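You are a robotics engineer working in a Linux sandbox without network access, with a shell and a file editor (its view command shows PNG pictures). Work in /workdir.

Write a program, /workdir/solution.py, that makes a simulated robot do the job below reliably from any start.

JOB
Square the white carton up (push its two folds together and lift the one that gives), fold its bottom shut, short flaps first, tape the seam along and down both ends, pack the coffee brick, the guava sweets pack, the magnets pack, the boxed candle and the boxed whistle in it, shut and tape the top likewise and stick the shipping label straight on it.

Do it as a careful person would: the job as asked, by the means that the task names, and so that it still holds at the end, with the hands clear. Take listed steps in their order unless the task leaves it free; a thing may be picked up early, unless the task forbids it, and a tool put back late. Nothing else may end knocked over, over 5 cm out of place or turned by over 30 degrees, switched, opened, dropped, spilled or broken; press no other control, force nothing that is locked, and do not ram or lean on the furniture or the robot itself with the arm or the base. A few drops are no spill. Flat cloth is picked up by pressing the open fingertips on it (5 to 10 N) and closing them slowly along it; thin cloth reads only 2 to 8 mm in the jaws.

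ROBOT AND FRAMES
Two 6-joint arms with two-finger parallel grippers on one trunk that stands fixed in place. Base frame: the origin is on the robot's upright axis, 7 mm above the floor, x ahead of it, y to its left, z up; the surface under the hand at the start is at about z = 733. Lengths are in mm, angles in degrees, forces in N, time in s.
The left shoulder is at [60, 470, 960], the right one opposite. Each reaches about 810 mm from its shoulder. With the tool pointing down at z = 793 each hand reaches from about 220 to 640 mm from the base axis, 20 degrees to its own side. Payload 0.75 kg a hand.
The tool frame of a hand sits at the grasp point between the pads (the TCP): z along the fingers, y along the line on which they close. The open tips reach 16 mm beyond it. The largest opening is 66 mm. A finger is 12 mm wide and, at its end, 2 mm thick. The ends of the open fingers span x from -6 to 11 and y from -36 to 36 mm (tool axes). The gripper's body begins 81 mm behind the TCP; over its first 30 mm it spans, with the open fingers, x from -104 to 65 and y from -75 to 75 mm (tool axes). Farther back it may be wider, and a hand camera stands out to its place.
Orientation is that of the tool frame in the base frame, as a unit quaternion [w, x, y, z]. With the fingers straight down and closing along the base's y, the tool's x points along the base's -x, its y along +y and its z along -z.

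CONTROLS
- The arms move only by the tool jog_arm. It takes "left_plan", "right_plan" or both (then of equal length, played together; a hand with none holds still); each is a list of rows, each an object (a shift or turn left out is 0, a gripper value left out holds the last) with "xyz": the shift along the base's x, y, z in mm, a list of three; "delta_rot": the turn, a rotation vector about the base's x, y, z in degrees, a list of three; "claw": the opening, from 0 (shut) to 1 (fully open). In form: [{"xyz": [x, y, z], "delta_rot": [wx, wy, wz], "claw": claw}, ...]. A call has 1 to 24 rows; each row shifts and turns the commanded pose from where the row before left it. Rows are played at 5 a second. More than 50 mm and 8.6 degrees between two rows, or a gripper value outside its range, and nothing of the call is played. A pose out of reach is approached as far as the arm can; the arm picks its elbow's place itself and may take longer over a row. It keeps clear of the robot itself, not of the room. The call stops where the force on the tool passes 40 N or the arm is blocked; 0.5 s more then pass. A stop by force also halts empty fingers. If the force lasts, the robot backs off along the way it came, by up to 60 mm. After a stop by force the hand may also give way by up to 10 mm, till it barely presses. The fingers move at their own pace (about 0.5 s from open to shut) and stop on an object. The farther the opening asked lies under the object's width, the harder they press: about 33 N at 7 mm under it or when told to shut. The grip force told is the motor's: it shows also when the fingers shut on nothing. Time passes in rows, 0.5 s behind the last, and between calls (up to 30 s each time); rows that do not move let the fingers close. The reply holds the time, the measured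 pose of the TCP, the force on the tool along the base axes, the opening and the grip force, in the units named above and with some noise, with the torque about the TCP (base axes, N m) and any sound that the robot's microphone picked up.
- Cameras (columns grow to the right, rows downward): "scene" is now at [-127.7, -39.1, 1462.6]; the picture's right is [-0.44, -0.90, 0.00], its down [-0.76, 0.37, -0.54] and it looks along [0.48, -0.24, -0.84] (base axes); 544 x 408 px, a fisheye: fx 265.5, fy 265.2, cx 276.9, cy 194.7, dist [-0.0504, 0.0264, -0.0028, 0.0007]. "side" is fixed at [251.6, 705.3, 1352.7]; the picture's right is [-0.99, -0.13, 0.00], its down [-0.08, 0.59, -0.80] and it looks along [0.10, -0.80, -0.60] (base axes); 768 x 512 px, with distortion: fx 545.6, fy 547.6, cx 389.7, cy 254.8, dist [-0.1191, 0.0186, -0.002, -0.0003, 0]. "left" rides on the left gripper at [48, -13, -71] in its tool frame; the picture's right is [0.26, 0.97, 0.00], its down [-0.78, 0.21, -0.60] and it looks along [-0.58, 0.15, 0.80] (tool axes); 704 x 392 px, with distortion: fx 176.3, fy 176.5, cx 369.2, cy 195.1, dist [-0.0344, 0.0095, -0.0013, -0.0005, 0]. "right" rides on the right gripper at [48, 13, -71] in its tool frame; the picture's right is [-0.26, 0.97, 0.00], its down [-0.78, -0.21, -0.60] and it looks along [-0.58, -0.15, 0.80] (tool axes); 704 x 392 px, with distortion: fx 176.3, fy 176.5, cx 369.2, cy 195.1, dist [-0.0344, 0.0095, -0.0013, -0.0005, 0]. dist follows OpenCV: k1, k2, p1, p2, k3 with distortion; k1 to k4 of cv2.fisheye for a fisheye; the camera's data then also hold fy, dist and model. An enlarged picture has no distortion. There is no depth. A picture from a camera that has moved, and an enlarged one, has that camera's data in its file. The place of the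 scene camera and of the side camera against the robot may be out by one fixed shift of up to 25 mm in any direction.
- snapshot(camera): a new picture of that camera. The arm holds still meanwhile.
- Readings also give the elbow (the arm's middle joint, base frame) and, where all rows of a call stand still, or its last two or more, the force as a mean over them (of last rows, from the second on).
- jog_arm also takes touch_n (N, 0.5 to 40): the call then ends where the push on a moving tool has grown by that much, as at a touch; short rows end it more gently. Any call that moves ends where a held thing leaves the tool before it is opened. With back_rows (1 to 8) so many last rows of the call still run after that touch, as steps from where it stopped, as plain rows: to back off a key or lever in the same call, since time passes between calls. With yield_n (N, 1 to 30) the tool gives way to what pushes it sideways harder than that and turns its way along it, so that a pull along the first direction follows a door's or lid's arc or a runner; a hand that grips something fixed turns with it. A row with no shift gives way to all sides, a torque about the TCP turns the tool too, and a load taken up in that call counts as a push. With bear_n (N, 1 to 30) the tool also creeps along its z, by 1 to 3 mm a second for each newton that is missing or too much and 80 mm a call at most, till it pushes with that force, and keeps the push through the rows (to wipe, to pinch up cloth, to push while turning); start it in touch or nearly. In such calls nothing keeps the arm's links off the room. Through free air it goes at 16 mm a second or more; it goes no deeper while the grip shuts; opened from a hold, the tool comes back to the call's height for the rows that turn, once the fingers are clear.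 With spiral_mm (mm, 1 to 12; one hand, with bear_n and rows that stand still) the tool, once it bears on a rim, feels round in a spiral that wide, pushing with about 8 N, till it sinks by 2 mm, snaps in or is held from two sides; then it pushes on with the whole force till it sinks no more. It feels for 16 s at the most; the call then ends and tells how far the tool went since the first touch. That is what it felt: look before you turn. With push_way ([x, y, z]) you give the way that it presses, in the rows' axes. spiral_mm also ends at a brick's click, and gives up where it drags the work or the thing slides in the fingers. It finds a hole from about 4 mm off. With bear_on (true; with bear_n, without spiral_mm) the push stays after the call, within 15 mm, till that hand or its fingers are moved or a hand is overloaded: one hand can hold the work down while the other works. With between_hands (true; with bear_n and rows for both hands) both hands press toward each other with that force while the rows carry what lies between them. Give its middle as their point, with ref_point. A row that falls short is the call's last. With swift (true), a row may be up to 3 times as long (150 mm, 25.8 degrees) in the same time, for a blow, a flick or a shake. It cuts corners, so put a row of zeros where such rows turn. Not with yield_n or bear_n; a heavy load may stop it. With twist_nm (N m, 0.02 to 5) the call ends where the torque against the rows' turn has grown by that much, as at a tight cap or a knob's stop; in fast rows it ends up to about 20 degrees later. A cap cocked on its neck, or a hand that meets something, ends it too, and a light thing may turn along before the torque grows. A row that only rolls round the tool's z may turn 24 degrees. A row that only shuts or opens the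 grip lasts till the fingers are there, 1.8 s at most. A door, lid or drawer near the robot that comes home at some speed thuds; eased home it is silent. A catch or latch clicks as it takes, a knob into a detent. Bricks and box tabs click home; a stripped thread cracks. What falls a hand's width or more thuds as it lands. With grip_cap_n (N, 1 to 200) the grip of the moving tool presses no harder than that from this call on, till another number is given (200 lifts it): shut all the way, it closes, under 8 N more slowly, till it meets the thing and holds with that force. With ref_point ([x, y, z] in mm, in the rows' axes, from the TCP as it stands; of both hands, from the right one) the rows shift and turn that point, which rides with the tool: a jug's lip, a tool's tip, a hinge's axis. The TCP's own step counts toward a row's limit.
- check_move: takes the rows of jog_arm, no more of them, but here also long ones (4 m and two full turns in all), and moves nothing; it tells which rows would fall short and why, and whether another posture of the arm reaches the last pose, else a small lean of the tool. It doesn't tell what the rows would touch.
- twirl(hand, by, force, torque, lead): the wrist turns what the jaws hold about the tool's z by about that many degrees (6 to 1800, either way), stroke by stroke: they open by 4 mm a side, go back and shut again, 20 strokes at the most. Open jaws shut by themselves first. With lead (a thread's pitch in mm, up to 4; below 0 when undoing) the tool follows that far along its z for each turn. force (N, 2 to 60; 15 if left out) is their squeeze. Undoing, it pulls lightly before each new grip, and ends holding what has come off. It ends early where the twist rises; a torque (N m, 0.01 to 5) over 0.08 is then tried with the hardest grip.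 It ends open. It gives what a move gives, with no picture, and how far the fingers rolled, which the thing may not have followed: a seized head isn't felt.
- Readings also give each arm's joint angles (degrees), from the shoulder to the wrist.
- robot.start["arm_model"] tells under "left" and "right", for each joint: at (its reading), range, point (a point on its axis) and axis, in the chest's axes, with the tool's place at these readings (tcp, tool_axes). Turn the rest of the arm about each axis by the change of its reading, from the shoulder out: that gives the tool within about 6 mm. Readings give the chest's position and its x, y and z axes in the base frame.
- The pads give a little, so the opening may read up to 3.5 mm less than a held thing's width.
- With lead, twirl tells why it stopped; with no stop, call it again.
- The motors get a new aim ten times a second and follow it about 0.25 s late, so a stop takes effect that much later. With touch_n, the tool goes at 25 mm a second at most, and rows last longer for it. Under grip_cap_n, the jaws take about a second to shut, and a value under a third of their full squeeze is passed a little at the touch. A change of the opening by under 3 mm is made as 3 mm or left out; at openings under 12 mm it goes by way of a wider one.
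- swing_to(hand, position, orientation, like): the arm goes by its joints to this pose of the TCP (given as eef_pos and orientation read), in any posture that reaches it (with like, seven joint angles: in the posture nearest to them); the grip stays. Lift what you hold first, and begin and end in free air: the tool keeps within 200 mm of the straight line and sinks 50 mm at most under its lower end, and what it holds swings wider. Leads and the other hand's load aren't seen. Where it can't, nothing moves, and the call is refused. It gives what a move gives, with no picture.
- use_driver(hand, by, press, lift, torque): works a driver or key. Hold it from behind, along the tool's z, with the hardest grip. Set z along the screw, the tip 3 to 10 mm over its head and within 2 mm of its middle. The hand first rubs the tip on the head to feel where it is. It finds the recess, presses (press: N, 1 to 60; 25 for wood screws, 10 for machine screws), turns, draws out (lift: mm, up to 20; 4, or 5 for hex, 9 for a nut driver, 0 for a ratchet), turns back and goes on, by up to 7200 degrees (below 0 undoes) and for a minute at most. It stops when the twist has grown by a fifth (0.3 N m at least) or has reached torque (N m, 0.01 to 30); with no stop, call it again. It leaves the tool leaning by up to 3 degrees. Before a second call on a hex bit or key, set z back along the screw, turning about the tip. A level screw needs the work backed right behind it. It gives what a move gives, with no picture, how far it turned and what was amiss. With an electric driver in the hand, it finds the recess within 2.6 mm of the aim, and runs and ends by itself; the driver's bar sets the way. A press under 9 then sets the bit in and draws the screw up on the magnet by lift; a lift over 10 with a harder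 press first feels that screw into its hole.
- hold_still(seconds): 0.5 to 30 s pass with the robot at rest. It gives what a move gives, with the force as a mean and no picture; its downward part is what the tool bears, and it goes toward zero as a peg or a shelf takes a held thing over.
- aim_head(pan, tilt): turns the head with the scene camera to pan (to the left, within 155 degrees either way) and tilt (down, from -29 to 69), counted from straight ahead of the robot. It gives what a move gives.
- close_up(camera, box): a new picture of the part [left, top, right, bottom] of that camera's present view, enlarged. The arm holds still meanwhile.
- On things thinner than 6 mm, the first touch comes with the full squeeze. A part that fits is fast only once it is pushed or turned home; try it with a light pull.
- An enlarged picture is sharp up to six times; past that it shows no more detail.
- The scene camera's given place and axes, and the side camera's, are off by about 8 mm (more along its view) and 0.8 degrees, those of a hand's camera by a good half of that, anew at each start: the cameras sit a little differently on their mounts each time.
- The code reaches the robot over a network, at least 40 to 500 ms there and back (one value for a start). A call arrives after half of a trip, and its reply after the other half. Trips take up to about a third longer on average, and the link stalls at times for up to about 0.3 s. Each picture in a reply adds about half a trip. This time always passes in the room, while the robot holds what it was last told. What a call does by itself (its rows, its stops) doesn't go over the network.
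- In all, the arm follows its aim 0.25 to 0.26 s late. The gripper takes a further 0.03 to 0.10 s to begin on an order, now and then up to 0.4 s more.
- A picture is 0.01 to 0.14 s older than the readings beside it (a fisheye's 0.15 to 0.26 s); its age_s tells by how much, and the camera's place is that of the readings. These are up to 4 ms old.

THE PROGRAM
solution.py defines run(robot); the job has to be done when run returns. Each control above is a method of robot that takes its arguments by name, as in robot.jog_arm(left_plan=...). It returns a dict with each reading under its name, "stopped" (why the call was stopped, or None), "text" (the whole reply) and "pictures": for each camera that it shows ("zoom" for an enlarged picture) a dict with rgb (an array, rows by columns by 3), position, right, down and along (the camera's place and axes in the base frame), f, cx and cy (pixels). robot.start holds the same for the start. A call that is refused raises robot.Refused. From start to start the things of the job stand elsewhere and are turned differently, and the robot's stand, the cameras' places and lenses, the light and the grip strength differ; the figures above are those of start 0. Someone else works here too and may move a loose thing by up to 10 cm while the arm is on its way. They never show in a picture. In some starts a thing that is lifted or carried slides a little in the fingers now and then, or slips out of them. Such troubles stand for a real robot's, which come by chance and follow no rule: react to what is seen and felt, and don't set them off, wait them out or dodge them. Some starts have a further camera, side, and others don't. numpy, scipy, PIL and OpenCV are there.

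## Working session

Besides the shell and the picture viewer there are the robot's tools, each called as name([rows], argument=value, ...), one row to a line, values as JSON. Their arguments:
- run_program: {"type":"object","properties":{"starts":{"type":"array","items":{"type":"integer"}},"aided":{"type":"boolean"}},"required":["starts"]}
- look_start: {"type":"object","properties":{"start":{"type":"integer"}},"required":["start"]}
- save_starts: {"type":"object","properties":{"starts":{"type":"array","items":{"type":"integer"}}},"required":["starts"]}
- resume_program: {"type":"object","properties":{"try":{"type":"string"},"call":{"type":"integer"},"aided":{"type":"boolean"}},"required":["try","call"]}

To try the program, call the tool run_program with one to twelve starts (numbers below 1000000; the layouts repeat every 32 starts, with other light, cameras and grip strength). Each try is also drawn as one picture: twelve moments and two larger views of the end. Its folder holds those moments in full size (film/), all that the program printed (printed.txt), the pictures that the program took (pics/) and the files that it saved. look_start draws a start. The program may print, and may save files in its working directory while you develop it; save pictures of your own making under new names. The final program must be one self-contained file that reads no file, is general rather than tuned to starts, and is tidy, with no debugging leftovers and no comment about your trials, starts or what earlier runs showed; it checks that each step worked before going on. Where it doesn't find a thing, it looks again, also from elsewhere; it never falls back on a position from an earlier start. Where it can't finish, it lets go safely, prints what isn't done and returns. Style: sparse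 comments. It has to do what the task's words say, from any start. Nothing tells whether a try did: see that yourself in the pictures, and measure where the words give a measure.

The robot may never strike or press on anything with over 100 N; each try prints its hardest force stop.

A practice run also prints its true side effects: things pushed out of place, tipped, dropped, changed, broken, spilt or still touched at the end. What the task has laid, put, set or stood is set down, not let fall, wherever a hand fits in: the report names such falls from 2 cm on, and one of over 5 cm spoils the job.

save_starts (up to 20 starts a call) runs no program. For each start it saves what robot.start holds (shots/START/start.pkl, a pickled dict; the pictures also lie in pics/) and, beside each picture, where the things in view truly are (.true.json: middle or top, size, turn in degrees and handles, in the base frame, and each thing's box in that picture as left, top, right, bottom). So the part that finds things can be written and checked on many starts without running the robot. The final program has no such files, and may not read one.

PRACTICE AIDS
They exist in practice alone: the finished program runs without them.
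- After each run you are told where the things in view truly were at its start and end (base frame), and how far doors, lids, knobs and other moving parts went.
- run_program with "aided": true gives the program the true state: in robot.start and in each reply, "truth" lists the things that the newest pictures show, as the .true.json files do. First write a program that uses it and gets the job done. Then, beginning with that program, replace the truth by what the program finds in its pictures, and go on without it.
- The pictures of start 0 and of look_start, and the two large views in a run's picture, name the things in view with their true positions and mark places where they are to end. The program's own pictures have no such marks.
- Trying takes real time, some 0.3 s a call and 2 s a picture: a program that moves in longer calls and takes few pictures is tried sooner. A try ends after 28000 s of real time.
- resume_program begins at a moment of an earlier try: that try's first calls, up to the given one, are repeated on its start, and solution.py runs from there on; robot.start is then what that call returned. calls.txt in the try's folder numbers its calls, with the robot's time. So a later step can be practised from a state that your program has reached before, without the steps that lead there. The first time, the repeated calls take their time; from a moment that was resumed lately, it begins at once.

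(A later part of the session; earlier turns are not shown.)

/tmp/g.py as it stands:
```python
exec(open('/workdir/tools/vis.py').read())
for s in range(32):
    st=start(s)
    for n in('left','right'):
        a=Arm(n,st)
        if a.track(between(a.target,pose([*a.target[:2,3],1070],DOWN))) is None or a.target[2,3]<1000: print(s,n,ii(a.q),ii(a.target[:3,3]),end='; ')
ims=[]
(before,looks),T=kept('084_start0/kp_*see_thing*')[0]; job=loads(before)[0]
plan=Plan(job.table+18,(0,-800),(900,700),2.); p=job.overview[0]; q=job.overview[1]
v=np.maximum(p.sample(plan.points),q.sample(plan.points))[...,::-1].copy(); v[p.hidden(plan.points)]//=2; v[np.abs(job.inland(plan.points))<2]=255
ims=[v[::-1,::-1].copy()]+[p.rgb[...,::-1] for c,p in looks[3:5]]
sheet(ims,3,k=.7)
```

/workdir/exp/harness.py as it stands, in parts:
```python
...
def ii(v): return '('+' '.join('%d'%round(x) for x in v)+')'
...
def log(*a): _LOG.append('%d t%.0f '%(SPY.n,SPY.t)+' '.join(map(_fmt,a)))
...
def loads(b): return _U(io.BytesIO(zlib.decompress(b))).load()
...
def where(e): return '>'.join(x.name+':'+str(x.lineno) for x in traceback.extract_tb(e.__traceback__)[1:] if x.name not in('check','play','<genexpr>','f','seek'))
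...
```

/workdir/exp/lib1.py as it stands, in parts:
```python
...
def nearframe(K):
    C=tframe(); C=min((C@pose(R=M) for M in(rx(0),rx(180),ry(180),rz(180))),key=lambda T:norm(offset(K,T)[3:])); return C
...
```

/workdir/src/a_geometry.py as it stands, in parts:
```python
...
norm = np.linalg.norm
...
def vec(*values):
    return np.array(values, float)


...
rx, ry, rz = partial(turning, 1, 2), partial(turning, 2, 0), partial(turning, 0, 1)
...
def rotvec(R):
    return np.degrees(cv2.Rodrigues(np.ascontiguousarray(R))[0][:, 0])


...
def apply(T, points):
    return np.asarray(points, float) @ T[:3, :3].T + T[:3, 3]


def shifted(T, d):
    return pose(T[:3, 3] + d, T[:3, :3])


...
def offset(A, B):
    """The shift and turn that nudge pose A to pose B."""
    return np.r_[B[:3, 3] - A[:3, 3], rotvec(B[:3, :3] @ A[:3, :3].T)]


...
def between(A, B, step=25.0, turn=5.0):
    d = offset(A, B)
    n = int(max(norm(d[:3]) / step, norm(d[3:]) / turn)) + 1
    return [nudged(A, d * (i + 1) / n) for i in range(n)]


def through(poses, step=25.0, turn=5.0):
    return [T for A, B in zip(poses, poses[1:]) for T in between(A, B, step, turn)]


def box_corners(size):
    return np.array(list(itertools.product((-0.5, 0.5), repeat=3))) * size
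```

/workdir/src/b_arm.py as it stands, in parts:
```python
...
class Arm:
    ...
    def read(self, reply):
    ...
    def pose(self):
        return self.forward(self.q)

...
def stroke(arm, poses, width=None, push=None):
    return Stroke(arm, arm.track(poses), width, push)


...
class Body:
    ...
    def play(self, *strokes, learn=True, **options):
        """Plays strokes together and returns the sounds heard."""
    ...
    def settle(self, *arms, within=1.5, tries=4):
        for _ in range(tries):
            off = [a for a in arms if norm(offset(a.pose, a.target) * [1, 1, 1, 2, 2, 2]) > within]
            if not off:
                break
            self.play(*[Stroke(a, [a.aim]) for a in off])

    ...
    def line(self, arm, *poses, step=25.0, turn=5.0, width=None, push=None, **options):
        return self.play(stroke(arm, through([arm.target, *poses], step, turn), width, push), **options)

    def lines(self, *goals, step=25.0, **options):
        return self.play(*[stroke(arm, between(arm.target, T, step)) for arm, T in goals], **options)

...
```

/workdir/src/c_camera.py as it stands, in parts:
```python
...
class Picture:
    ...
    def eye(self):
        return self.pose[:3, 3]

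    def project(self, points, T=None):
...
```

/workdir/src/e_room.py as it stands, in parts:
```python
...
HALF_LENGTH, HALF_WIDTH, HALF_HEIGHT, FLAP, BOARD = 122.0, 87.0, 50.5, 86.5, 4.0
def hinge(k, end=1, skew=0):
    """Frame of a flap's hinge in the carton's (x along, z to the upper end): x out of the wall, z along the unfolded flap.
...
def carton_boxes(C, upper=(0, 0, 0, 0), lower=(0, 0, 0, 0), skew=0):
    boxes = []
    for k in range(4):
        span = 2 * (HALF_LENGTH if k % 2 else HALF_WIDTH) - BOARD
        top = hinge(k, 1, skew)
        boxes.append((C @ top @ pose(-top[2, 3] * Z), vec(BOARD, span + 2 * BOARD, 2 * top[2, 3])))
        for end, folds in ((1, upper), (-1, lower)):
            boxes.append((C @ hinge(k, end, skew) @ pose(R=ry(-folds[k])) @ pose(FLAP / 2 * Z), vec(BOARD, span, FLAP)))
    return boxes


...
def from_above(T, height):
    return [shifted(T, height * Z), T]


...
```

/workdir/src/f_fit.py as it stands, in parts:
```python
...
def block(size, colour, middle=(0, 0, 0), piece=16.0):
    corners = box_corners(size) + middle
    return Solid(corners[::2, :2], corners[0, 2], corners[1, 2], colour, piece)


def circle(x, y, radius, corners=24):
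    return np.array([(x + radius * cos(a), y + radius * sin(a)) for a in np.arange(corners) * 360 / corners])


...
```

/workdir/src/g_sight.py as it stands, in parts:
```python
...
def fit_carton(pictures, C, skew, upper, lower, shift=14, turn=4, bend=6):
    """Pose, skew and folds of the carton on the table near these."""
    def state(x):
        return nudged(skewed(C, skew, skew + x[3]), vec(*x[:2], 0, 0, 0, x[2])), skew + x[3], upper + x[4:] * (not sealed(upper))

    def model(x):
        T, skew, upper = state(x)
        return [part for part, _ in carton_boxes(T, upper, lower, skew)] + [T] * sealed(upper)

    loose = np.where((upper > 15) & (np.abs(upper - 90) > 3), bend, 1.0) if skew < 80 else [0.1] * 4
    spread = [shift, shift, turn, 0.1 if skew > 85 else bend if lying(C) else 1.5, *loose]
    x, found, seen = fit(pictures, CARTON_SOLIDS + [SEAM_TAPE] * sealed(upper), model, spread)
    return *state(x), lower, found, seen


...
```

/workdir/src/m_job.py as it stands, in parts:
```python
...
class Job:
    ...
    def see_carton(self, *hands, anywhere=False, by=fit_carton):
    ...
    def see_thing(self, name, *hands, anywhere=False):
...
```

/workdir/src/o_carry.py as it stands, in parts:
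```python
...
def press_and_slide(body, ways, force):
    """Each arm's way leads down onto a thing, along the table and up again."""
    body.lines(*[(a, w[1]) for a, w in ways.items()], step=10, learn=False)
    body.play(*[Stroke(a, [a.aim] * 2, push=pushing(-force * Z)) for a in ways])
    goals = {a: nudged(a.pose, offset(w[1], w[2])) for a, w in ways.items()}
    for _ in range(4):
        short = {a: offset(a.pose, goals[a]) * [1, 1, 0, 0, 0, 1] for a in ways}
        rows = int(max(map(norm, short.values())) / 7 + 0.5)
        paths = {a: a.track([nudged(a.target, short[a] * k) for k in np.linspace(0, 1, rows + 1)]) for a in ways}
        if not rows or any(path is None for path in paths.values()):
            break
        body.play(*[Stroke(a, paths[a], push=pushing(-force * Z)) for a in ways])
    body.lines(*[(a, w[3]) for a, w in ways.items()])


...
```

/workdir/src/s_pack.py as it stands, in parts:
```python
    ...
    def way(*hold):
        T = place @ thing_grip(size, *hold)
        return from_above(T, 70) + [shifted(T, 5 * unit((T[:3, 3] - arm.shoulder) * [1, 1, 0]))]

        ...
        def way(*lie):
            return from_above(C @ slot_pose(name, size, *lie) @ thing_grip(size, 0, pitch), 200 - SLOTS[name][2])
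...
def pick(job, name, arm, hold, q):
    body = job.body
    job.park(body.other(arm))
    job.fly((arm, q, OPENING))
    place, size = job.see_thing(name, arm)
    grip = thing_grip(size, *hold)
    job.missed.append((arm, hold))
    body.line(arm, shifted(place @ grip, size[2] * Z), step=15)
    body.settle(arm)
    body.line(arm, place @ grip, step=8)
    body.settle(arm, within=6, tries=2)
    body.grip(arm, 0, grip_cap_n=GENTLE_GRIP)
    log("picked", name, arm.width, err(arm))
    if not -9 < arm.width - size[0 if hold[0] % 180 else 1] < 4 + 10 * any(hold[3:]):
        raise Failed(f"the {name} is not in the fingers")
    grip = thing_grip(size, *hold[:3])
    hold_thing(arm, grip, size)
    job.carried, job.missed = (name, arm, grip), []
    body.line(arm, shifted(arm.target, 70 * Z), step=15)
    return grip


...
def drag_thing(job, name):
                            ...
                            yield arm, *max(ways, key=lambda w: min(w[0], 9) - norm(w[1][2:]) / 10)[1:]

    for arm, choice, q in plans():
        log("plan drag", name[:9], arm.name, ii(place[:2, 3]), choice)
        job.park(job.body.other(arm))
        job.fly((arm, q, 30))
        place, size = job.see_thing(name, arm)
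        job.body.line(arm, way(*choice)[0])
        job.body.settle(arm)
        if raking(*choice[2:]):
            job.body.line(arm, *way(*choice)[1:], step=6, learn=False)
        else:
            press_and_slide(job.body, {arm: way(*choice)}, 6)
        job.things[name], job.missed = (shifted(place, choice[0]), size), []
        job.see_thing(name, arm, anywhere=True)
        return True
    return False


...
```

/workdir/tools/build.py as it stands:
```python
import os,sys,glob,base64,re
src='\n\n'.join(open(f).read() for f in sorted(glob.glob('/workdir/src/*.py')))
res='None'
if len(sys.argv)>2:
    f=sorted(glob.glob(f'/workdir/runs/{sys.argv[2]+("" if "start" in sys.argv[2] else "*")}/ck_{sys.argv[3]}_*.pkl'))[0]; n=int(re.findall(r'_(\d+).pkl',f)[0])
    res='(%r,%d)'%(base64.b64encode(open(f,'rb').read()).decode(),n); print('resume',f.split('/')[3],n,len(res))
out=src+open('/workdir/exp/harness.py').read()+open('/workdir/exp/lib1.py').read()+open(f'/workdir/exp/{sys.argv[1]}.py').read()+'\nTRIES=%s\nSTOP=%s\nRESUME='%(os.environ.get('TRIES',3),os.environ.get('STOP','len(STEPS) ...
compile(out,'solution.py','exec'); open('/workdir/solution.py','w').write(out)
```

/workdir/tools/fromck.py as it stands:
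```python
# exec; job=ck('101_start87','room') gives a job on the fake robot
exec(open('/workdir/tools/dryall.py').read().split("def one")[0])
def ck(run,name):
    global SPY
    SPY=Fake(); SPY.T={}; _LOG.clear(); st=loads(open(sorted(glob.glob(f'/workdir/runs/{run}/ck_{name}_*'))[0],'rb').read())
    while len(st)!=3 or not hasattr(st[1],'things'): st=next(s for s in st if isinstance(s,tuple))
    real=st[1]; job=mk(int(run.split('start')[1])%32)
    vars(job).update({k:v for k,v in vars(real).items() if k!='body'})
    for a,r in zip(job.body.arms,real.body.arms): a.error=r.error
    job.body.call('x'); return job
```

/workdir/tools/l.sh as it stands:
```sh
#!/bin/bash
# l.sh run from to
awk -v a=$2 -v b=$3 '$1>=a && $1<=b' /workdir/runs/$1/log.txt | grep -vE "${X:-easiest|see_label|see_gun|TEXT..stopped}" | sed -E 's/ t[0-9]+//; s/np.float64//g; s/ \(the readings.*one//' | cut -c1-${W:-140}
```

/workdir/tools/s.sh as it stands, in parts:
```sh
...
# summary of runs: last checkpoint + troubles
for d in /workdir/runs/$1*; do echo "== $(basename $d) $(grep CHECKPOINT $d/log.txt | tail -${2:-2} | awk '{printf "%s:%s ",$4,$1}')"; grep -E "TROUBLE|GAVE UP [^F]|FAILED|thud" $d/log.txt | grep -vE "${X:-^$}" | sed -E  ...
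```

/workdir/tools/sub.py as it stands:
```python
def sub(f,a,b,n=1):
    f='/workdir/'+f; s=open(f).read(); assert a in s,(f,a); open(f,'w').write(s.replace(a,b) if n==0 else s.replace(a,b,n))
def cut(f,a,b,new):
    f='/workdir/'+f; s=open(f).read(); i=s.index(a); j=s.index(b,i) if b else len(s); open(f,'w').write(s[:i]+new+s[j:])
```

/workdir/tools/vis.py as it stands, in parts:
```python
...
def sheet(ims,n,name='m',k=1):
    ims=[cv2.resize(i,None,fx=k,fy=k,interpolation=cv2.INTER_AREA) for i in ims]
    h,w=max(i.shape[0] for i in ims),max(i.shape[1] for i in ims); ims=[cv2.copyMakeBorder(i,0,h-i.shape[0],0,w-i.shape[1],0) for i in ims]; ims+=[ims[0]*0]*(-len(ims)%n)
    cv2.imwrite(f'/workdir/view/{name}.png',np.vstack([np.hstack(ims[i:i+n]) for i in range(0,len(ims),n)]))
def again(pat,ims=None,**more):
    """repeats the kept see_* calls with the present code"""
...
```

resume_program(try="101_start87", call=69, aided=true)

```text
start 87: the program ran to its end; ended at 145 s after 6 calls; force stops 0; side effects: none; picture: runs/102_start87/film.png
truly, at the start (base frame, mm): white carton middle [384.0, -21.0, 734.0], turned -101.0 degrees; coffee brick middle [410.0, 253.0, 750.0], turned -165.0 degrees; white carton inside top [340.0, -12.0, 821.0], turned -101.0 degrees; guava sweets pack middle [661.0, 194.0, 747.0], turned -116.0 degrees; magnets pack middle [513.0, 206.0, 744.0], turned 174.0 degrees; boxed candle middle [547.0, -100.0, 751.0], turned 70.0 degrees; boxed whistle middle [467.0, 124.0, 749.0], turned -26.0 degrees; shipping label middle [551.0, -283.0, 807.0], turned -101.0 degrees; white carton back wall middle [351.0, -187.0, 744.0], turned to 178.0 degrees (shut 90.0, open 0.0); white carton back top flap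 middle [443.0, -205.0, 744.0], turned to 0.0 degrees (shut 90.0, open 0.0); white carton back bottom flap middle [259.0, -169.0, 744.0], turned to 0.0 degrees (shut 90.0, open 0.0); white carton front top flap middle [476.0, -39.0, 734.0], turned to 0.0 degrees (shut 90.0, open 0.0); white carton left wall middle [390.0, 14.0, 741.0], turned to 2.0 degrees (shut 90.0, open 0.0); label feeder middle [577.0, -288.0, 770.0], turned -101.0 degrees; white carton left top flap middle [479.0, -3.0, 741.0], turned to 0.0 degrees (shut 90.0, open 0.0); white carton front bottom flap middle [292.0, -2.0, 734.0], turned to 0.0 degrees (shut 90.0, open 0.0)
truly, at the end (base frame, mm): coffee brick middle [410.0, 253.0, 750.0], turned -165.0 degrees; white carton inside top [340.0, -12.0, 821.0], turned -101.0 degrees; guava sweets pack middle [661.0, 194.0, 747.0], turned -116.0 degrees; magnets pack middle [513.0, 206.0, 744.0], turned 174.0 degrees; boxed candle middle [547.0, -100.0, 751.0], turned 70.0 degrees; boxed whistle middle [327.0, 418.0, 749.0], turned 166.0 degrees; shipping label middle [551.0, -283.0, 807.0], turned -101.0 degrees; leaflet middle [789.0, -24.0, 865.0], turned -101.0 degrees; white carton left top flap middle [479.0, -3.0, 741.0], turned to 0.0 degrees (shut 90.0, open 0.0); white carton front top flap middle [476.0, -39.0, 734.0], turned to 0.0 degrees (shut 90.0, open 0.0); red tape gun middle [339.0, -451.0, 761.0], turned -1.0 degrees; white carton left wall middle [390.0, 14.0, 741.0], turned to 2.0 degrees (shut 90.0, open 0.0); white carton left bottom flap middle [302.0, 31.0, 741.0], turned to 0.0 degrees (shut 90.0, open 0.0); corn mill crank middle [1029.0, -122.0, 869.0], turned to 0.0 degrees (shut 0.0, open 360.0)
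truly, parts that move: white carton back wall turns from 90 (shut) to 0 (open) degrees: 178 at the start, 178 to 178 on the way, 178 at the end; white carton back top flap turns from 90 (shut) to 0 (open) degrees: 0 at the start, 0 to 0 on the way, 0 at the end; white carton back bottom flap turns from 90 (shut) to 0 (open) degrees: 0 at the start, 0 to 0 on the way, 0 at the end; white carton front top flap turns from 90 (shut) to 0 (open) degrees: 0 at the start, 0 to 0 on the way, 0 at the end; white carton left wall turns from 90 (shut) to 0 (open) degrees: 2 at the start, 2 to 2 on the way, 2 at the end; white carton left top flap turns from 90 (shut) to 0 (open) degrees: 0 at the start, 0 to 0 on the way, 0 at the end; white carton front bottom flap turns from 90 (shut) to 0 (open) degrees: 0 at the start, 0 to 0 on the way, 0 at the end; white carton left bottom flap turns from 90 (shut) to 0 (open) degrees: 0 at the start, 0 to 0 on the way, 0 at the end
Failed('the left arm does not reach')
```

```bash
cd /workdir && python3 - <<'E'
exec(open('/workdir/tools/sub.py').read())
f='src/s_pack.py'
sub(f,'''        place, size = job.see_thing(name, arm)
        job.body.line(arm, way(*choice)[0])
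        job.body.settle(arm)
''','''        job.body.settle(arm)
        if norm(offset(place, job.see_thing(name, arm)[0])) > 8:
            return True
''')
E
python3 tools/build.py e3 101_start87 room
```

```text
resume 101_start87 69 29811
```

resume_program(try="101_start87", call=69, aided=true)

```text
start 87: the program ran to its end; ended at 156 s after 11 calls; force stops 0; side effects: none; picture: runs/103_start87/film.png
truly, at the start (base frame, mm): white carton middle [384.0, -21.0, 734.0], turned -101.0 degrees; coffee brick middle [410.0, 253.0, 750.0], turned -165.0 degrees; white carton inside top [340.0, -12.0, 821.0], turned -101.0 degrees; guava sweets pack middle [661.0, 194.0, 747.0], turned -116.0 degrees; magnets pack middle [513.0, 206.0, 744.0], turned 174.0 degrees; boxed candle middle [547.0, -100.0, 751.0], turned 70.0 degrees; boxed whistle middle [467.0, 124.0, 749.0], turned -26.0 degrees; shipping label middle [551.0, -283.0, 807.0], turned -101.0 degrees; white carton back wall middle [351.0, -187.0, 744.0], turned to 178.0 degrees (shut 90.0, open 0.0); white carton back top flap middle [443.0, -205.0, 744.0], turned to 0.0 degrees (shut 90.0, open 0.0); white carton back bottom flap middle [259.0, -169.0, 744.0], turned to 0.0 degrees (shut 90.0, open 0.0); white carton front top flap middle [476.0, -39.0, 734.0], turned to 0.0 degrees (shut 90.0, open 0.0); white carton left wall middle [390.0, 14.0, 741.0], turned to 2.0 degrees (shut 90.0, open 0.0); label feeder middle [577.0, -288.0, 770.0], turned -101.0 degrees; white carton left top flap middle [479.0, -3.0, 741.0], turned to 0.0 degrees (shut 90.0, open 0.0); white carton front bottom flap middle [292.0, -2.0, 734.0], turned to 0.0 degrees (shut 90.0,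 open 0.0)
truly, at the end (base frame, mm): white carton middle [384.0, -21.0, 734.0], turned -101.0 degrees; coffee brick middle [409.0, 253.0, 750.0], turned -164.0 degrees; white carton inside top [340.0, -12.0, 821.0], turned -101.0 degrees; guava sweets pack middle [567.0, 241.0, 747.0], turned -116.0 degrees; magnets pack middle [487.0, 210.0, 744.0], turned 176.0 degrees; boxed candle middle [547.0, -100.0, 751.0], turned 70.0 degrees; boxed whistle middle [327.0, 418.0, 749.0], turned 166.0 degrees; shipping label middle [551.0, -283.0, 807.0], turned -101.0 degrees; white carton left top flap middle [479.0, -3.0, 741.0], turned to 0.0 degrees (shut 90.0, open 0.0); white carton front top flap middle [476.0, -39.0, 734.0], turned to 0.0 degrees (shut 90.0, open 0.0); white carton left wall middle [390.0, 14.0, 741.0], turned to 2.0 degrees (shut 90.0, open 0.0); leaflet middle [789.0, -24.0, 865.0], turned -101.0 degrees; red tape gun middle [339.0, -451.0, 761.0], turned -1.0 degrees; white carton left bottom flap middle [302.0, 31.0, 741.0], turned to 0.0 degrees (shut 90.0, open 0.0); white carton front bottom flap middle [292.0, -2.0, 734.0], turned to 0.0 degrees (shut 90.0, open 0.0)
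truly, parts that move: white carton back wall turns from 90 (shut) to 0 (open) degrees: 178 at the start, 178 to 178 on the way, 178 at the end; white carton back top flap turns from 90 (shut) to 0 (open) degrees: 0 at the start, 0 to 0 on the way, 0 at the end; white carton back bottom flap turns from 90 (shut) to 0 (open) degrees: 0 at the start, 0 to 0 on the way, 0 at the end; white carton front top flap turns from 90 (shut) to 0 (open) degrees: 0 at the start, 0 to 0 on the way, 0 at the end; white carton left wall turns from 90 (shut) to 0 (open) degrees: 2 at the start, 2 to 2 on the way, 2 at the end; white carton left top flap turns from 90 (shut) to 0 (open) degrees: 0 at the start, 0 to 0 on the way, 0 at the end; white carton front bottom flap turns from 90 (shut) to 0 (open) degrees: 0 at the start, 0 to 0 on the way, 0 at the end; white carton left bottom flap turns from 90 (shut) to 0 (open) degrees: 0 at the start, 0 to 0 on the way, 0 at the end
```

```bash
cd /workdir; W=200 tools/l.sh 094_start89 296 314; echo; W=200 tools/l.sh 094_start76 305 318; cat tools/g.py
```

```text
298 see_thing 70/75 guava swe (0 0 -1; -0.0) (50 30)
301 picked guava sweets pack 49.40 [-1.8  1.3 -2.3  0.2  0.4 -0.2]
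303 see_carton 61/91 at (351 18 96) err (7 1 0 -1) skew -3 (2 -2 2 5) W88 B[90 90? 90 90] T[0 0? 0 1]
307 see_held 39/58 guava swe (-1 -0 -3; -0.0) slid (2 0 -1 0 1 0)
309 TEXT ['stopped in row 3 (left hand): the force on the tool passed its limit at 40 N']
309 TROUBLE a move was stopped in row 3 (left hand): the force on the tool passed its limit at 40 N:2429>put:2314>line:385>move:324
311 see_carton 53/74 at (359 15 99) err (7 1 0 0) skew -2 (2 -3 2 5) W88 B[90? 90 90 90] T[0? 0 -2 1]

306 see_thing 58/58 magnets p (-0 0 0; -0.2) (50 24)
306 plan left ['magnets pack']
307 CHECKPOINT room real 454
307 plan slide [('right', 13, ((378, 20, (70.0058155495834)), 0, 0, -10))]
309 see_carton 37/44 at (308 -299 70) err (0 -4 0 0) skew 88 (0 0 0 0) W2 B[0 - 0 0] T[0 - 0 0]
314 TEXT ['stopped in row 6 (right hand): the force on the tool passed its limit at 42 N']
314 TROUBLE a move was stopped in row 6 (right hand): the force on the tool passed its limit at 42 N open_carton:2543>bring:1780>slide_carton:1772>press_and_slide:1715>lines:388>move:324
318 see_carton 38/45 at (310 -297 69) err (0 -3 0 0) skew 88 (0 0 0 0) W2 B[0 - 0 0] T[0 - 0 0]
# g.py run from to [name]: truth of a thing + hand per call
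import pickle,sys
r,lo,hi=sys.argv[1],int(sys.argv[2]),int(sys.argv[3]); nm=(sys.argv+['gun'])[4]
for n,k,d,kw in pickle.load(open(f'/workdir/runs/{r}/trace.pkl','rb')):
    if lo<=n<=hi and 'left_eef_pos' in d:
        print(n,k[:4],'t%.0f'%d['time_s'],*['%s%d %s w%s F%s'%(a[0],len(kw[a+'_plan']),[round(x) for x in d[a+'_eef_pos']],d[a+'_gripper_width'],[round(x) for x in d[a+'_force']]) for a in('left','right') if a+'_plan' in kw],*[([round(x) for x in t['centre']],t['yaw'],t['tilt']) for t in d.get('truth') or [] if t['name'].endswith(nm)][:1],(d.get('stopped') or '')[8:18])
```

```bash
cd /workdir && cat > tools/cerr.py <<'E'
# errors of see_carton while packing
import sys,glob,re
for pat in sys.argv[1:]:
  for d in sorted(glob.glob('/workdir/runs/'+pat+'*')):
    on=False; out=[]
    for l in open(d+'/log.txt'):
        if 'CHECKPOINT' in l: on='flip' in l
        m=re.search(r'see_carton.* err \((\S+) (\S+) \S+ (\S+)\) skew (\S+)',l)
        if on and m: out.append('%s,%s,%s'%m.groups()[:3])
        if on and 'TROUBLE' in l: out.append('!')
    if out: print(d[-2:],*out[:12])
E
python3 tools/cerr.py 093 094; cat > /tmp/t1.py <<'E'
exec(open('/workdir/tools/vis.py').read())
ims=[]; again('094_start89/kp_0303_see_carton*',ims); sheet(ims,1,k=1.3)
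E
python3 /tmp/t1.py
```

```text
77 5,0,0 5,0,0 ! 7,2,-1 6,1,-1 7,1,-1 ! 4,1,0 5,1,0 7,2,0 7,2,0 7,2,-1
80 ! 4,1,0 5,1,0 4,1,0 4,1,0 5,1,0 5,1,0 5,1,0
81 3,0,0 3,0,0 4,1,0 ! 4,1,0 5,1,0 3,1,0 4,1,0
82 3,1,0 3,1,0 3,2,0 3,2,0 3,2,0
83 3,0,0 4,0,0 5,0,0 5,0,0 5,0,-1
86 5,3,0 5,3,0 6,3,-1 5,2,0 5,3,0
78 4,2,0 4,1,0 4,1,0 3,1,0 ! 4,1,0 5,1,0 4,0,0
79 4,1,0 4,1,0 5,1,0 6,1,0 ! 4,1,0 4,1,0 6,1,-1 2,0,1 2,-1,0
84 4,0,1 4,0,1 5,0,1 ! 3,0,1 3,0,0 ! 3,0,1 4,0,0 ! 3,0,1 4,0,0
85 4,2,0 4,1,1 4,1,1 5,1,1 ! 1,4,0 4,3,0 3,3,0
87 ! 4,0,0 5,1,0 5,1,0 4,1,0 4,1,0 5,1,0 ! 6,1,0 6,1,0 6,1,0 3,0,1
88 3,1,0 3,2,0 ! 3,-1,0 4,-2,0 6,-1,0 6,-1,0 7,-2,1
89 6,1,0 7,1,-1 ! 7,1,0 6,1,0 7,2,-1 8,2,0 8,2,0 7,2,1
094_89 0303_see_carton 61/91 at (351 18 96) err (7 1 0 -1) skew -3 (2 -2 2 5) W88 B[90 - 90 90] T[0 - 0 1]
```

View /workdir/view/m.png

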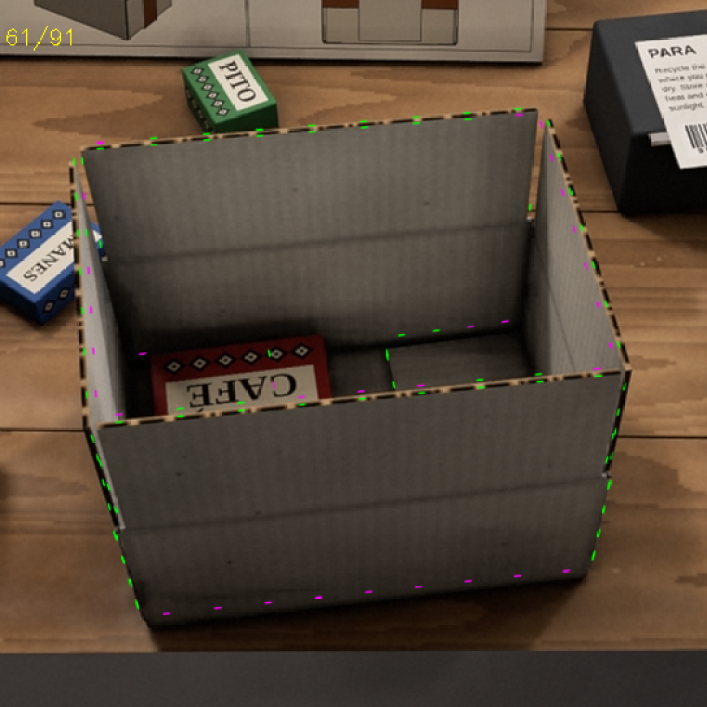

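```bash
cd /workdir && grep -n "def versus" -A14 exp/lib1.py | cut -c1-260; grep -n "def overlay" -A10 exp/lib1.py | cut -c1-220; grep -n "^def " exp/lib1.py exp/harness.py | cut -c1-90
```

```text
36:def versus(s,m,a,r):
37-    if m=='see_carton':
38-        K=nearframe(s.carton); d=offset(K,s.carton); return 'at',ii([*s.carton[:2,3],heading(s.carton[:3,0])]),'err',ii(d[[0,1,2,5]]),'skew %.0f'%s.skew,ii(s.upper),angles().split(' at')[0]
39-    if m=='see_gun': return d2(r@pose(29*Z),fresh('red tape gun'),0,360),
40-    if m=='see_label': return d2(r,fresh('shipping label'),90,360),
41-    if m=='see_thing': return a[0][:9],d2(r[0],fresh(a[0])),ii(r[1][1:])
42-    if m=='see_held': return a[0][:9],d2(a[1].pose@inv(r),fresh(a[0])),'slid',ii(offset(a[2],r))
43-    if m=='see_held_gun':
44-        G=a[0].pose@inv(r); return 'roller err',ii(apply(G,ROLLER)-apply(tgun(G),ROLLER)),'slid',ii(offset(a[1],r)),a[0].width
45-    if m=='see_held_label': return 'grip',ii(r[:3,3]),fresh('shipping label')
46-    if m=='see_stuck_label': return ii(r[:3,3]),heading(r[:3,0]),d2(s.lid@r,fresh('shipping label'),90,360)
47-    return r,
48-class TJob(Job):
49-    def look(s,*a,**k):
50-        p=Job.look(s,*a,**k); q=Picture(dict(p.data,rgb=p.rgb)); q.pose,q.spheres,q.boxes=p.pose,p.spheres,p.boxes; _LOOKS.append((a[0],q)); return p
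17:def overlay(p,sets,k=1,text=''):
18-    im=cv2.resize(p.rgb[...,::-1],None,fx=k,fy=k,interpolation=cv2.INTER_CUBIC)
19-    for solids,poses in sets:
20-        e=edge_evidence(p,solids,poses,2)
21-        if e:
22-            P=np.array(poses)[e[0]]; uv=p.project((P[:,:3,:3]@e[1][...,None])[...,0]+P[:,:3,3])
23-            for u,n,v in zip(uv,e[2],e[3][:,1:4].max(1)):
24-                t=n[::-1]*[1,-1]*2.5; cv2.line(im,tuple(np.int32(((u-t+.5)*k-.5)*16)),tuple(np.int32(((u+t+.5)*k-.5)*16)),(0,255,0) if v>.55 else (255,0,255),1,cv2.LINE_AA,4)
25-    cv2.putText(im,text,(3,34),0,.55,(0,255,255)); return im
26-_FITS={}; _fit=fit; _sure=sure; _LOOKS=[]; _RATIO=[]; _OV=[]
27-def fit(pictures,solids,model,*a,**k):
exp/lib1.py:1:def tgun(guess):
exp/lib1.py:7:def tfolds(K):
exp/lib1.py:15:def nearframe(K):
exp/lib1.py:17:def overlay(p,sets,k=1,text=''):
exp/lib1.py:27:def fit(pictures,solids,model,*a,**k):
exp/lib1.py:29:def sure(f,n,*a,**k):
exp/lib1.py:34:def fresh(n): return SPY.T[n] if n in SPY.fresh else None
exp/lib1.py:35:def d2(T,t,add=0,per=180): return '(%.0f %.0f %.0f; %.1f)'%(*(T[:3,3]-t['ce
exp/lib1.py:36:def versus(s,m,a,r):
exp/lib1.py:51:def _wrap(m):
exp/lib1.py:65:def trace_square(job,F,end,tips):
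exp/lib1.py:67:def trace_gun(job,grip):
exp/lib1.py:70:def trace_thing(job,n,place,arm):
exp/lib1.py:72:def trace_flaps(job,t):
exp/lib1.py:74:def trace_label(job,t):
exp/lib1.py:76:def trace_tape(job,pictures,cover):
exp/harness.py:7:def ii(v): return '('+' '.join('%d'%round(x) for x in v)+')'
exp/harness.py:8:def _fmt(a):
exp/harness.py:11:def log(*a): _LOG.append('%d t%.0f '%(SPY.n,SPY.t)+' '.join(map(_fmt,a))
exp/harness.py:12:def gauged(t,G):
exp/harness.py:18:def gauge(job):
exp/harness.py:44:def dumps(o):
exp/harness.py:46:def loads(b): return _U(io.BytesIO(zlib.decompress(b))).load()
exp/harness.py:47:def checkpoint(name,state):
exp/harness.py:50:def keep(name,*o): open('kp_%04d_%s.pkl'%(SPY.n,name),'wb').write(dumps(
exp/harness.py:51:def shot(b,name,cam='side',at=None,size=300):
exp/harness.py:59:def angles():
exp/harness.py:65:def run(robot):
exp/harness.py:74:def where(e): return '>'.join(x.name+':'+str(x.lineno) for x in tracebac
exp/harness.py:75:def err(a): return offset(a.target,a.pose)
exp/harness.py:76:def slim(b):
exp/harness.py:78:def tframe():
exp/harness.py:90:def report(b,t):
exp/harness.py:92:def kframe():
exp/harness.py:94:def worst(arm,joints,B,w):
```

```bash
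cd /workdir && cat > /tmp/t3.py <<'E'
exec(open('/workdir/tools/vis.py').read())
ims=[]
for pat in ('094_start89/kp_0303_see_carton.pkl',sorted(glob.glob('/workdir/runs/094_start84/kp_026*_see_carton.pkl'))[0][14:]):
    class S: n=t=0
    SPY=S(); (before,looks),SPY.T=loads(open('/workdir/runs/'+pat,'rb').read()); SPY.fresh=set(SPY.T); job,m,a,k=loads(before)
    K=nearframe(job.carton); p=looks[0][1]; print(K[:3,3],job.table,job.carton[:3,3],rotvec(K[:3,:3]))
    im=cv2.resize(p.rgb[...,::-1],None,fx=1.5,fy=1.5,interpolation=cv2.INTER_CUBIC); im=np.uint8(255*(im/255.)**.7)
    for T,s in carton_boxes(K,np.zeros(4),job.lower,-2.3):
        c=apply(T,box_corners(s))
        for u in p.project(c): cv2.circle(im,tuple(np.int32((u+.5)*1.5)),1,(0,255,0),-1)
    ims.append(im)
sheet(ims,2)
E
python3 /tmp/t3.py
```

```text
Traceback (most recent call last):
  File "/tmp/t3.py", line 3, in <module>
    for pat in ('094_start89/kp_0303_see_carton.pkl',sorted(glob.glob('/workdir/runs/094_start84/kp_026*_see_carton.pkl'))[0][14:]):
                                                     ~~~~~~~~~~~~~~~~~~~~~~~~~~~~~~~~~~~~~~~~~~~~~~~~~~~~~~~~~~~~~~~~~~~~~^^^
IndexError: list index out of range
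```

View /workdir/view/m.png

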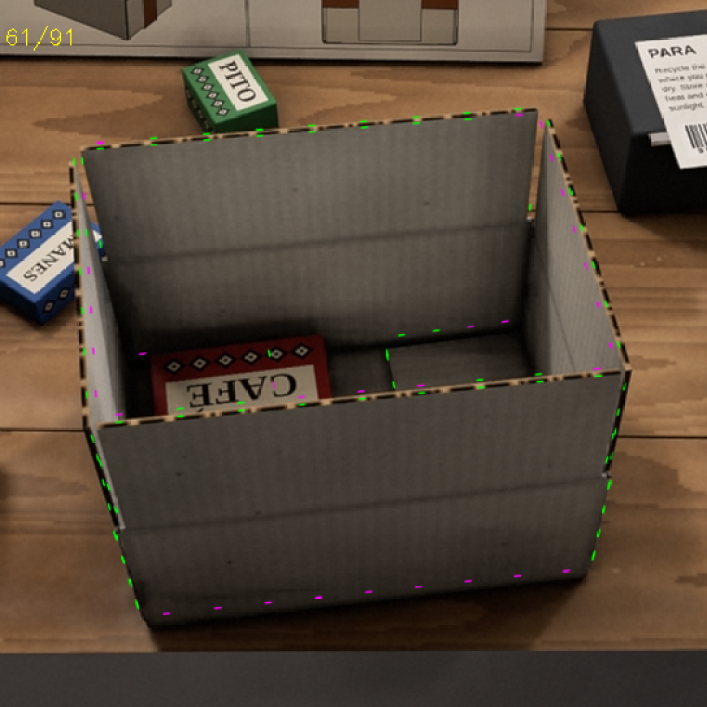

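```bash
cd /workdir && sed -i 's/kp_026\*_see/kp_02[7-9]*_see/' /tmp/t3.py && python3 /tmp/t3.py && python3 -c "
import cv2
i=cv2.imread('/workdir/view/m.png'); cv2.imwrite('/workdir/view/m.png',i[120:1000,60:1000])"
```

```text
Traceback (most recent call last):
  File "/tmp/t3.py", line 6, in <module>
    K=nearframe(job.carton); p=looks[0][1]; print(K[:3,3],job.table,job.carton[:3,3],rotvec(K[:3,:3]))
  File "<string>", line 16, in nearframe
  File "<string>", line 81, in tframe
KeyError: 'right wall'
```

View /workdir/view/m.png

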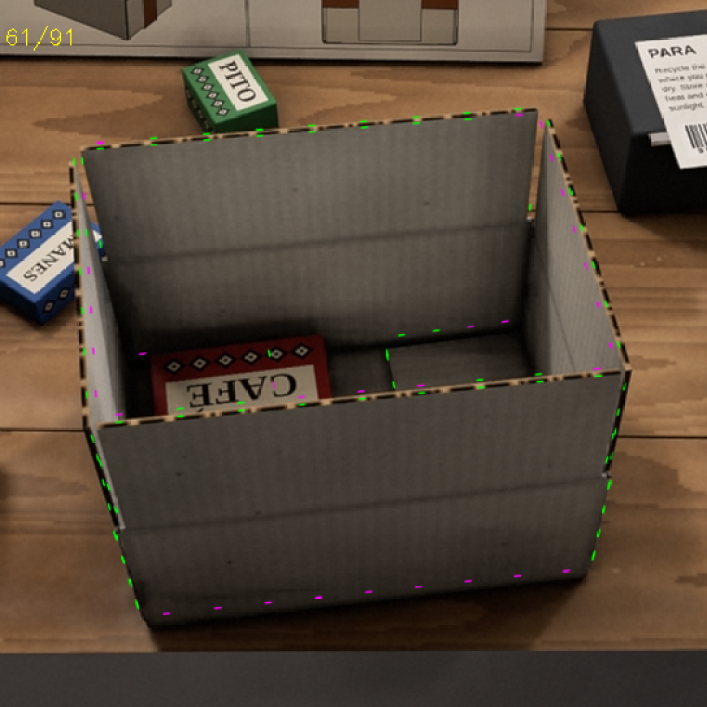

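```bash
cd /workdir && sed -i "s/SPY.fresh=set(SPY.T);/SPY.fresh=set(SPY.T); SPY.T.setdefault('right wall',{'now':88});/" /tmp/t3.py && python3 /tmp/t3.py && python3 -c "
import cv2
i=cv2.imread('/workdir/view/m.png'); print(i.shape); cv2.imwrite('/workdir/view/m.png',i[80:780])"
```

```text
[343.85  17.02 795.9 ] 743.4853949226382 [349.48  18.09 795.99] [ 0.09 -0.08 96.8 ]
[342.8   16.11 790.  ] 737.5076696020199 [346.01  16.2  790.01] [ 0.03 -0.06 95.7 ]
(816, 1632, 3)
```

View /workdir/view/m.png

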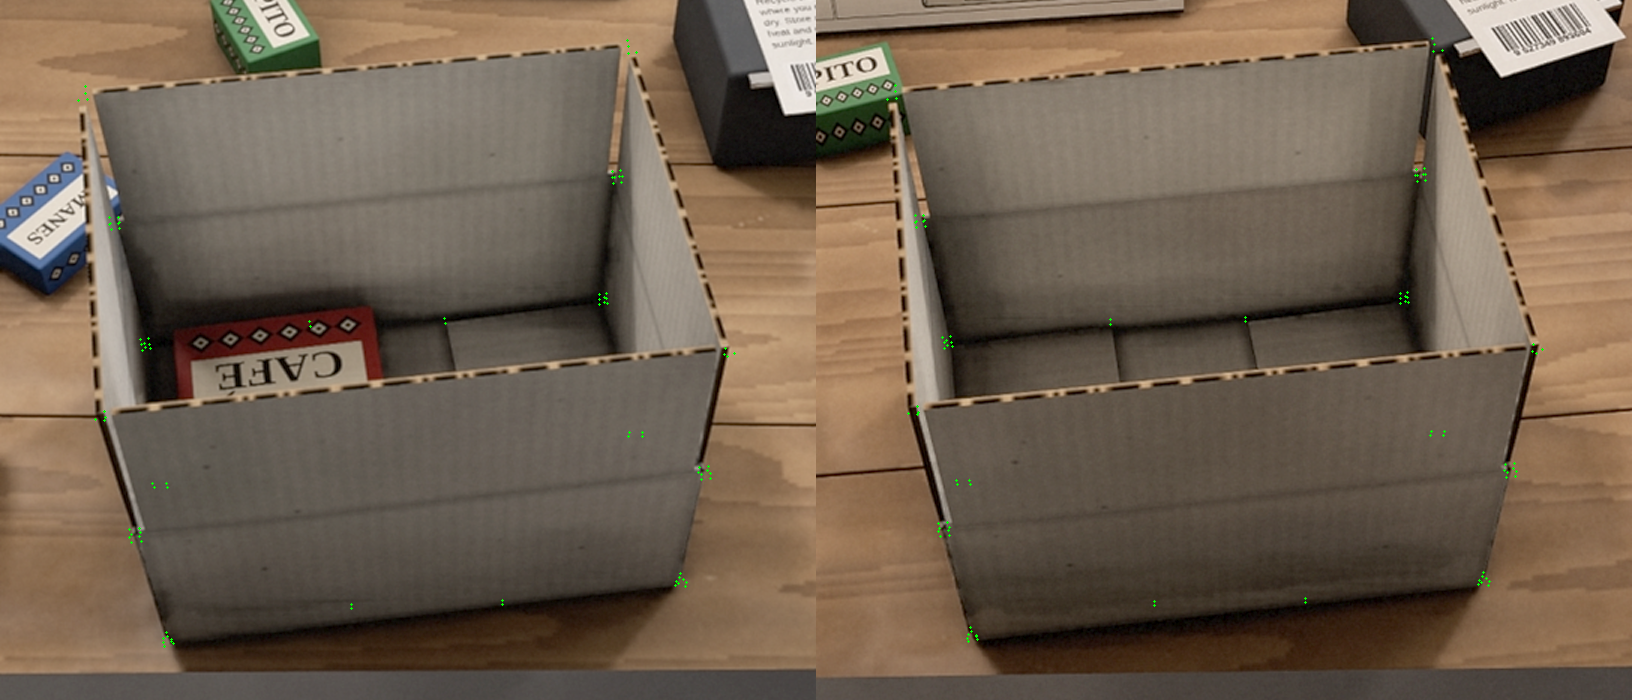

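```bash
cd /workdir && cat > /tmp/t4.py <<'E'
import os; os.environ['OMP_NUM_THREADS']=os.environ['OPENBLAS_NUM_THREADS']='1'
exec(open('/workdir/tools/vis.py').read())
import re
cases=[]
for d in sorted(glob.glob('/workdir/runs/094*')):
    ck={m[1]:int(m[2]) for f in glob.glob(d+'/ck_*') if (m:=re.search(r'ck_(\w+?)_(\d+)',f))}
    fs=[f for f in sorted(glob.glob(d+'/kp_*see_carton.pkl')) if ck.get('flip',9999)<int(f.split('kp_')[1][:4])<ck.get('pack',ck.get('flip',0)+80)]
    cases+=fs[0:3:2]
class S: n=t=0
SPY=S(); D=[]
for f in cases:
    (before,looks),SPY.T=loads(open(f,'rb').read()); SPY.fresh=set(SPY.T); SPY.T.setdefault('right wall',{'now':88}); job,m,a,k=loads(before)
    p=looks[0][1]; p.balanced=np.float32(p.rgb*job.body.balance['scene']); D.append((job,p,nearframe(job.carton)))
def test(tag):
    r=[]
    for job,p,K in D:
        C,sk,up,lo,f,s=fit_carton([p],job.carton,job.skew,0*job.upper,job.lower); r.append((offset(K,C)[0],f/s))
    r=np.array(r); print(tag,ii(r[:,0]),r.mean(0))
test('zero')
def mod(inset,narrow):
    global carton_boxes,CARTON_SOLIDS
    def carton_boxes(C, upper=(0, 0, 0, 0), lower=(0, 0, 0, 0), skew=0):
        boxes = []
        for k in range(4):
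            span = 2 * (HALF_LENGTH if k % 2 else HALF_WIDTH) - BOARD
            top = hinge(k, 1, skew)
            boxes.append((C @ top @ pose(-top[2, 3] * Z), vec(BOARD, span + 2 * BOARD, 2 * top[2, 3])))
            for end, folds in ((1, upper), (-1, lower)):
                boxes.append((C @ hinge(k, end, skew) @ pose(R=ry(-folds[k])) @ pose(FLAP / 2 * Z-inset*X), vec(BOARD, span-narrow, FLAP)))
        return boxes
    CARTON_SOLIDS = [block(size, "grey", piece=28) for _, size in carton_boxes(np.eye(4))]
for a in ((0,6),(1.5,0),(1.5,6)): mod(*a); test(a)
E
python3 /tmp/t4.py
```

```text
zero (3 4 3 4 3 1 3 4 2 2 1 2 2 5) [2.77 0.76]
(0, 6) (1 1 1 1 1 1 3 3 1 2 1 0 2 2) [1.39 0.82]
(1.5, 0) (1 1 2 3 2 1 1 2 2 1 1 2 2 4) [1.86 0.7 ]
(1.5, 6) (2 2 2 2 1 2 2 2 2 1 2 1 2 2) [1.87 0.74]
```

```bash
cd /workdir && python3 - <<'E'
exec(open('/workdir/tools/sub.py').read())
sub('src/e_room.py',"            span = 2 *" if 0 else "span = 2 * (HALF_LENGTH if k % 2 else HALF_WIDTH) - BOARD","span = 2 * (HALF_LENGTH if k % 2 else HALF_WIDTH)")
sub('src/e_room.py',"span + 2 * BOARD, 2","span + BOARD, 2")
sub('src/e_room.py',"vec(BOARD, span, FLAP)","vec(BOARD, span - 10, FLAP)")
sub('src/g_sight.py',"    loose = np.where(","    upper = upper * (upper > 8)\n    loose = np.where(")
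E
python3 tools/g.py 094_start76 308 316 carton; python3 - <<'E'
import pickle
for n,k,d,kw in pickle.load(open('/workdir/runs/094_start76/trace.pkl','rb')):
    if n==314: print(kw, d['text'][:900])
E
```

```text
308 jog_ t444 l24 [305, 500, 1103] w65.8 F[4, 0, 3] r24 [313, -295, 825] w65.8 F[5, 2, -2] ([340, -211, 750], -110.0, 0) 
310 jog_ t445 r2 [313, -295, 825] w65.8 F[-1, 0, -1] ([340, -211, 750], -110.0, 0) 
311 jog_ t446 r2 [314, -295, 825] w65.8 F[-2, 0, 2] ([340, -211, 750], -110.0, 0) 
312 jog_ t447 r2 [315, -294, 825] w65.8 F[1, 1, 3] ([340, -211, 750], -110.0, 0) 
313 jog_ t448 r2 [313, -296, 824] w65.8 F[0, 0, 2] ([340, -211, 750], -110.0, 0) 
314 jog_ t450 r6 [313, -300, 781] w65.0 F[-2, 1, 6] ([344, -209, 750], -111.0, 0) in row 6 (
315 hold t452 ([344, -210, 750], -111.0, 0) 
316 jog_ t453 r3 [312, -300, 781] w65.6 F[1, 1, 1] ([344, -210, 750], -111.0, 0) Traceback (most recent call last):
  File "<stdin>", line 3, in <module>
KeyError: 'text'
```

```bash
cd /workdir && python3 - <<'E'
exec(open('/workdir/tools/sub.py').read())
sub('src/o_carry.py',"    body.lines(*[(a, w[1]) for a, w in ways.items()], step=10, learn=False)\n","    body.play(*[stroke(a, between(a.target, shifted(w[1], 15 * Z), 12) + through(from_above(w[1], 15), 4)) for a, w in ways.items()], learn=False)\n")
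E
grep -E "TROUBLE.*left the tool" runs/09[0-4]*/log.txt | sed -E 's/runs.//; s/.log.txt//; s/ t[0-9]+ TROUBLE a move was stopped//; s/the held thing left the tool//; s/:[0-9]+>/>/g' | cut -c1-150; ls runs | grep -E "^09[0-4]" | wc -l
```

```text
090_start40:131: stopped in row 6 (left hand): ; the commanded pose is now the measured one make_room>move_aside>pick>line:370
090_start40:372: stopped in row 22 (right hand): ; the commanded pose is now the measured one tape_seam>lay_tape>fly>travel:805
090_start47:332: stopped in row 17 (right hand): ; the commanded pose is now the measured one tape_seam>return_gun>line:370
091_start33:53: stopped in row 14 (left hand): ; the commanded pose is now the measured one make_room>move_aside>put>fly>travel:819
091_start33:213: stopped in row 12 (right hand): ; the commanded pose is now the measured one tape_seam>lay_tape>roll>line:379
092_start65:664 in row 6 (right hand): ; the commanded pose is now the measured one tape_seam>lay_tape>roll>line>move:324
092_start68:276 in row 5 (left hand): ; the commanded pose is now the measured one fill>pack_one>pick>line>move:324
092_start75:82 in row 5 (left hand): ; the commanded pose is now the measured one make_room>move_aside>pick>line>move:324
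093_start77:526 in row 4 (left hand): ; the commanded pose is now the measured one fill>pack_one>put>fly>travel>move:324
093_start80:413 in row 6 (left hand): ; the commanded pose is now the measured one fill>pack_one>pick>line>move:324
094_start78:53 in row 6 (left hand): ; the commanded pose is now the measured one make_room>move_aside>pick>line>move:324
094_start78:441 in row 20 (left hand): ; the commanded pose is now the measured one fill>pack_one>move_aside>put>fly>travel>move:324
094_start87:330 in row 6 (left hand): ; the commanded pose is now the measured one fill>pack_one>pick>line>move:324
52
```

```bash
cd /workdir && sed -n 24,43p exp/harness.py | cut -c1-240; sed -n 65,77p exp/harness.py | cut -c1-240; awk '$1>=148 && $1<=250' runs/093_start83/log.txt | grep -E "aim|deep|see_gun|CHECK" | cut -c1-50 | sed -E 's/ t[0-9]+//' | awk '{printf "%s %s %s %s %s; ",$1,$2,$3,$4,$5}'
```

```text
        s._r=robot; s.start=robot.start; s.Refused=robot.Refused; s.n=n; s.T={'right wall':{'now':2}}; s.fresh=set(); s.t=robot.start.get('time_s',0); s.note(robot.start)
    def note(s,r):
        if r.get('truth'): s.fresh={t['name'].replace('white carton ','') for t in r['truth']}
        for t in r.get('truth') or []: s.T[t['name'].replace('white carton ','')]=gauged(t,s.T.get('gauge',{}).get('T',np.eye(4)))
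    def __getattr__(s,k):
        if k.startswith('__'): raise AttributeError(k)
        def f(**kw):
            r=getattr(s._r,k)(**kw); s.n+=1; s.note(r); s.t=r.get('time_s',s.t); s.last=r
            _TRACE.append((s.n,k,{a:b for a,b in r.items() if a not in('pictures','text')},kw))
            if k not in('snapshot','close_up'):
                x=[l for l in r['text'].split('\n') if not l.startswith(('left_','right_','chest','head','time','left joints','right joints','stops so far'))]
                if x: log('TEXT',x)
            return r
        return f
class _P(pickle.Pickler):
    def persistent_id(s,o):
        if isinstance(o,Spy): return '@spy'
        if isinstance(o,(type,type(ii))) and globals().get(o.__name__) is o and o.__module__==__name__: return o.__name__
class _U(pickle.Unpickler):
    def persistent_load(s,n): return SPY if n=='@spy' else globals()[n]
def run(robot):
    global SPY,_T0
    _T0=time.time(); SPY=Spy(robot,RESUME[1] if RESUME else 0); state=None
    if RESUME:
        state,T=loads(base64.b64decode(RESUME[0])); SPY.T={**T,**SPY.T}
    try: main(SPY,state)
    except Exception as e: log('GAVE UP',repr(e)[:150],where(e)); print(repr(e)[:80])
    log('END real %.0f'%(time.time()-_T0))
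    open('log.txt','w').write('\n'.join(_LOG)+'\n'); pickle.dump(_TRACE,open('trace.pkl','wb'))
def where(e): return '>'.join(x.name+':'+str(x.lineno) for x in traceback.extract_tb(e.__traceback__)[1:] if x.name not in('check','play','<genexpr>','f','seek'))
def err(a): return offset(a.target,a.pose)
def slim(b):
    for v in b.views.values(): v.rgb=np.zeros_like(v.rgb); v.data=dict(v.data,rgb=v.rgb)
148 CHECKPOINT fold1 real 440; 149 see_gun 70/82 (0 -1; 152 see_gun 124/138 (0 -1; 186 deep 15.30 (3 -1; 202 aim (-161 0 -48); 207 aim (-138 0 -48); 208 aim (-128 0 -8); 210 aim (-106 0 26); 215 aim (-106 0 12); 216 aim (-35 0 12); 222 aim (120 0 12); 224 aim (140 -5 4); 225 aim (136 -5 -16); 226 aim (134 -5 -42); 227 aim (132 -5 -42); 228 aim (132 -5 -42); 229 aim (161 -5 70); 238 see_gun 80/93 ? ; 244 CHECKPOINT tape1 real 699; 
```

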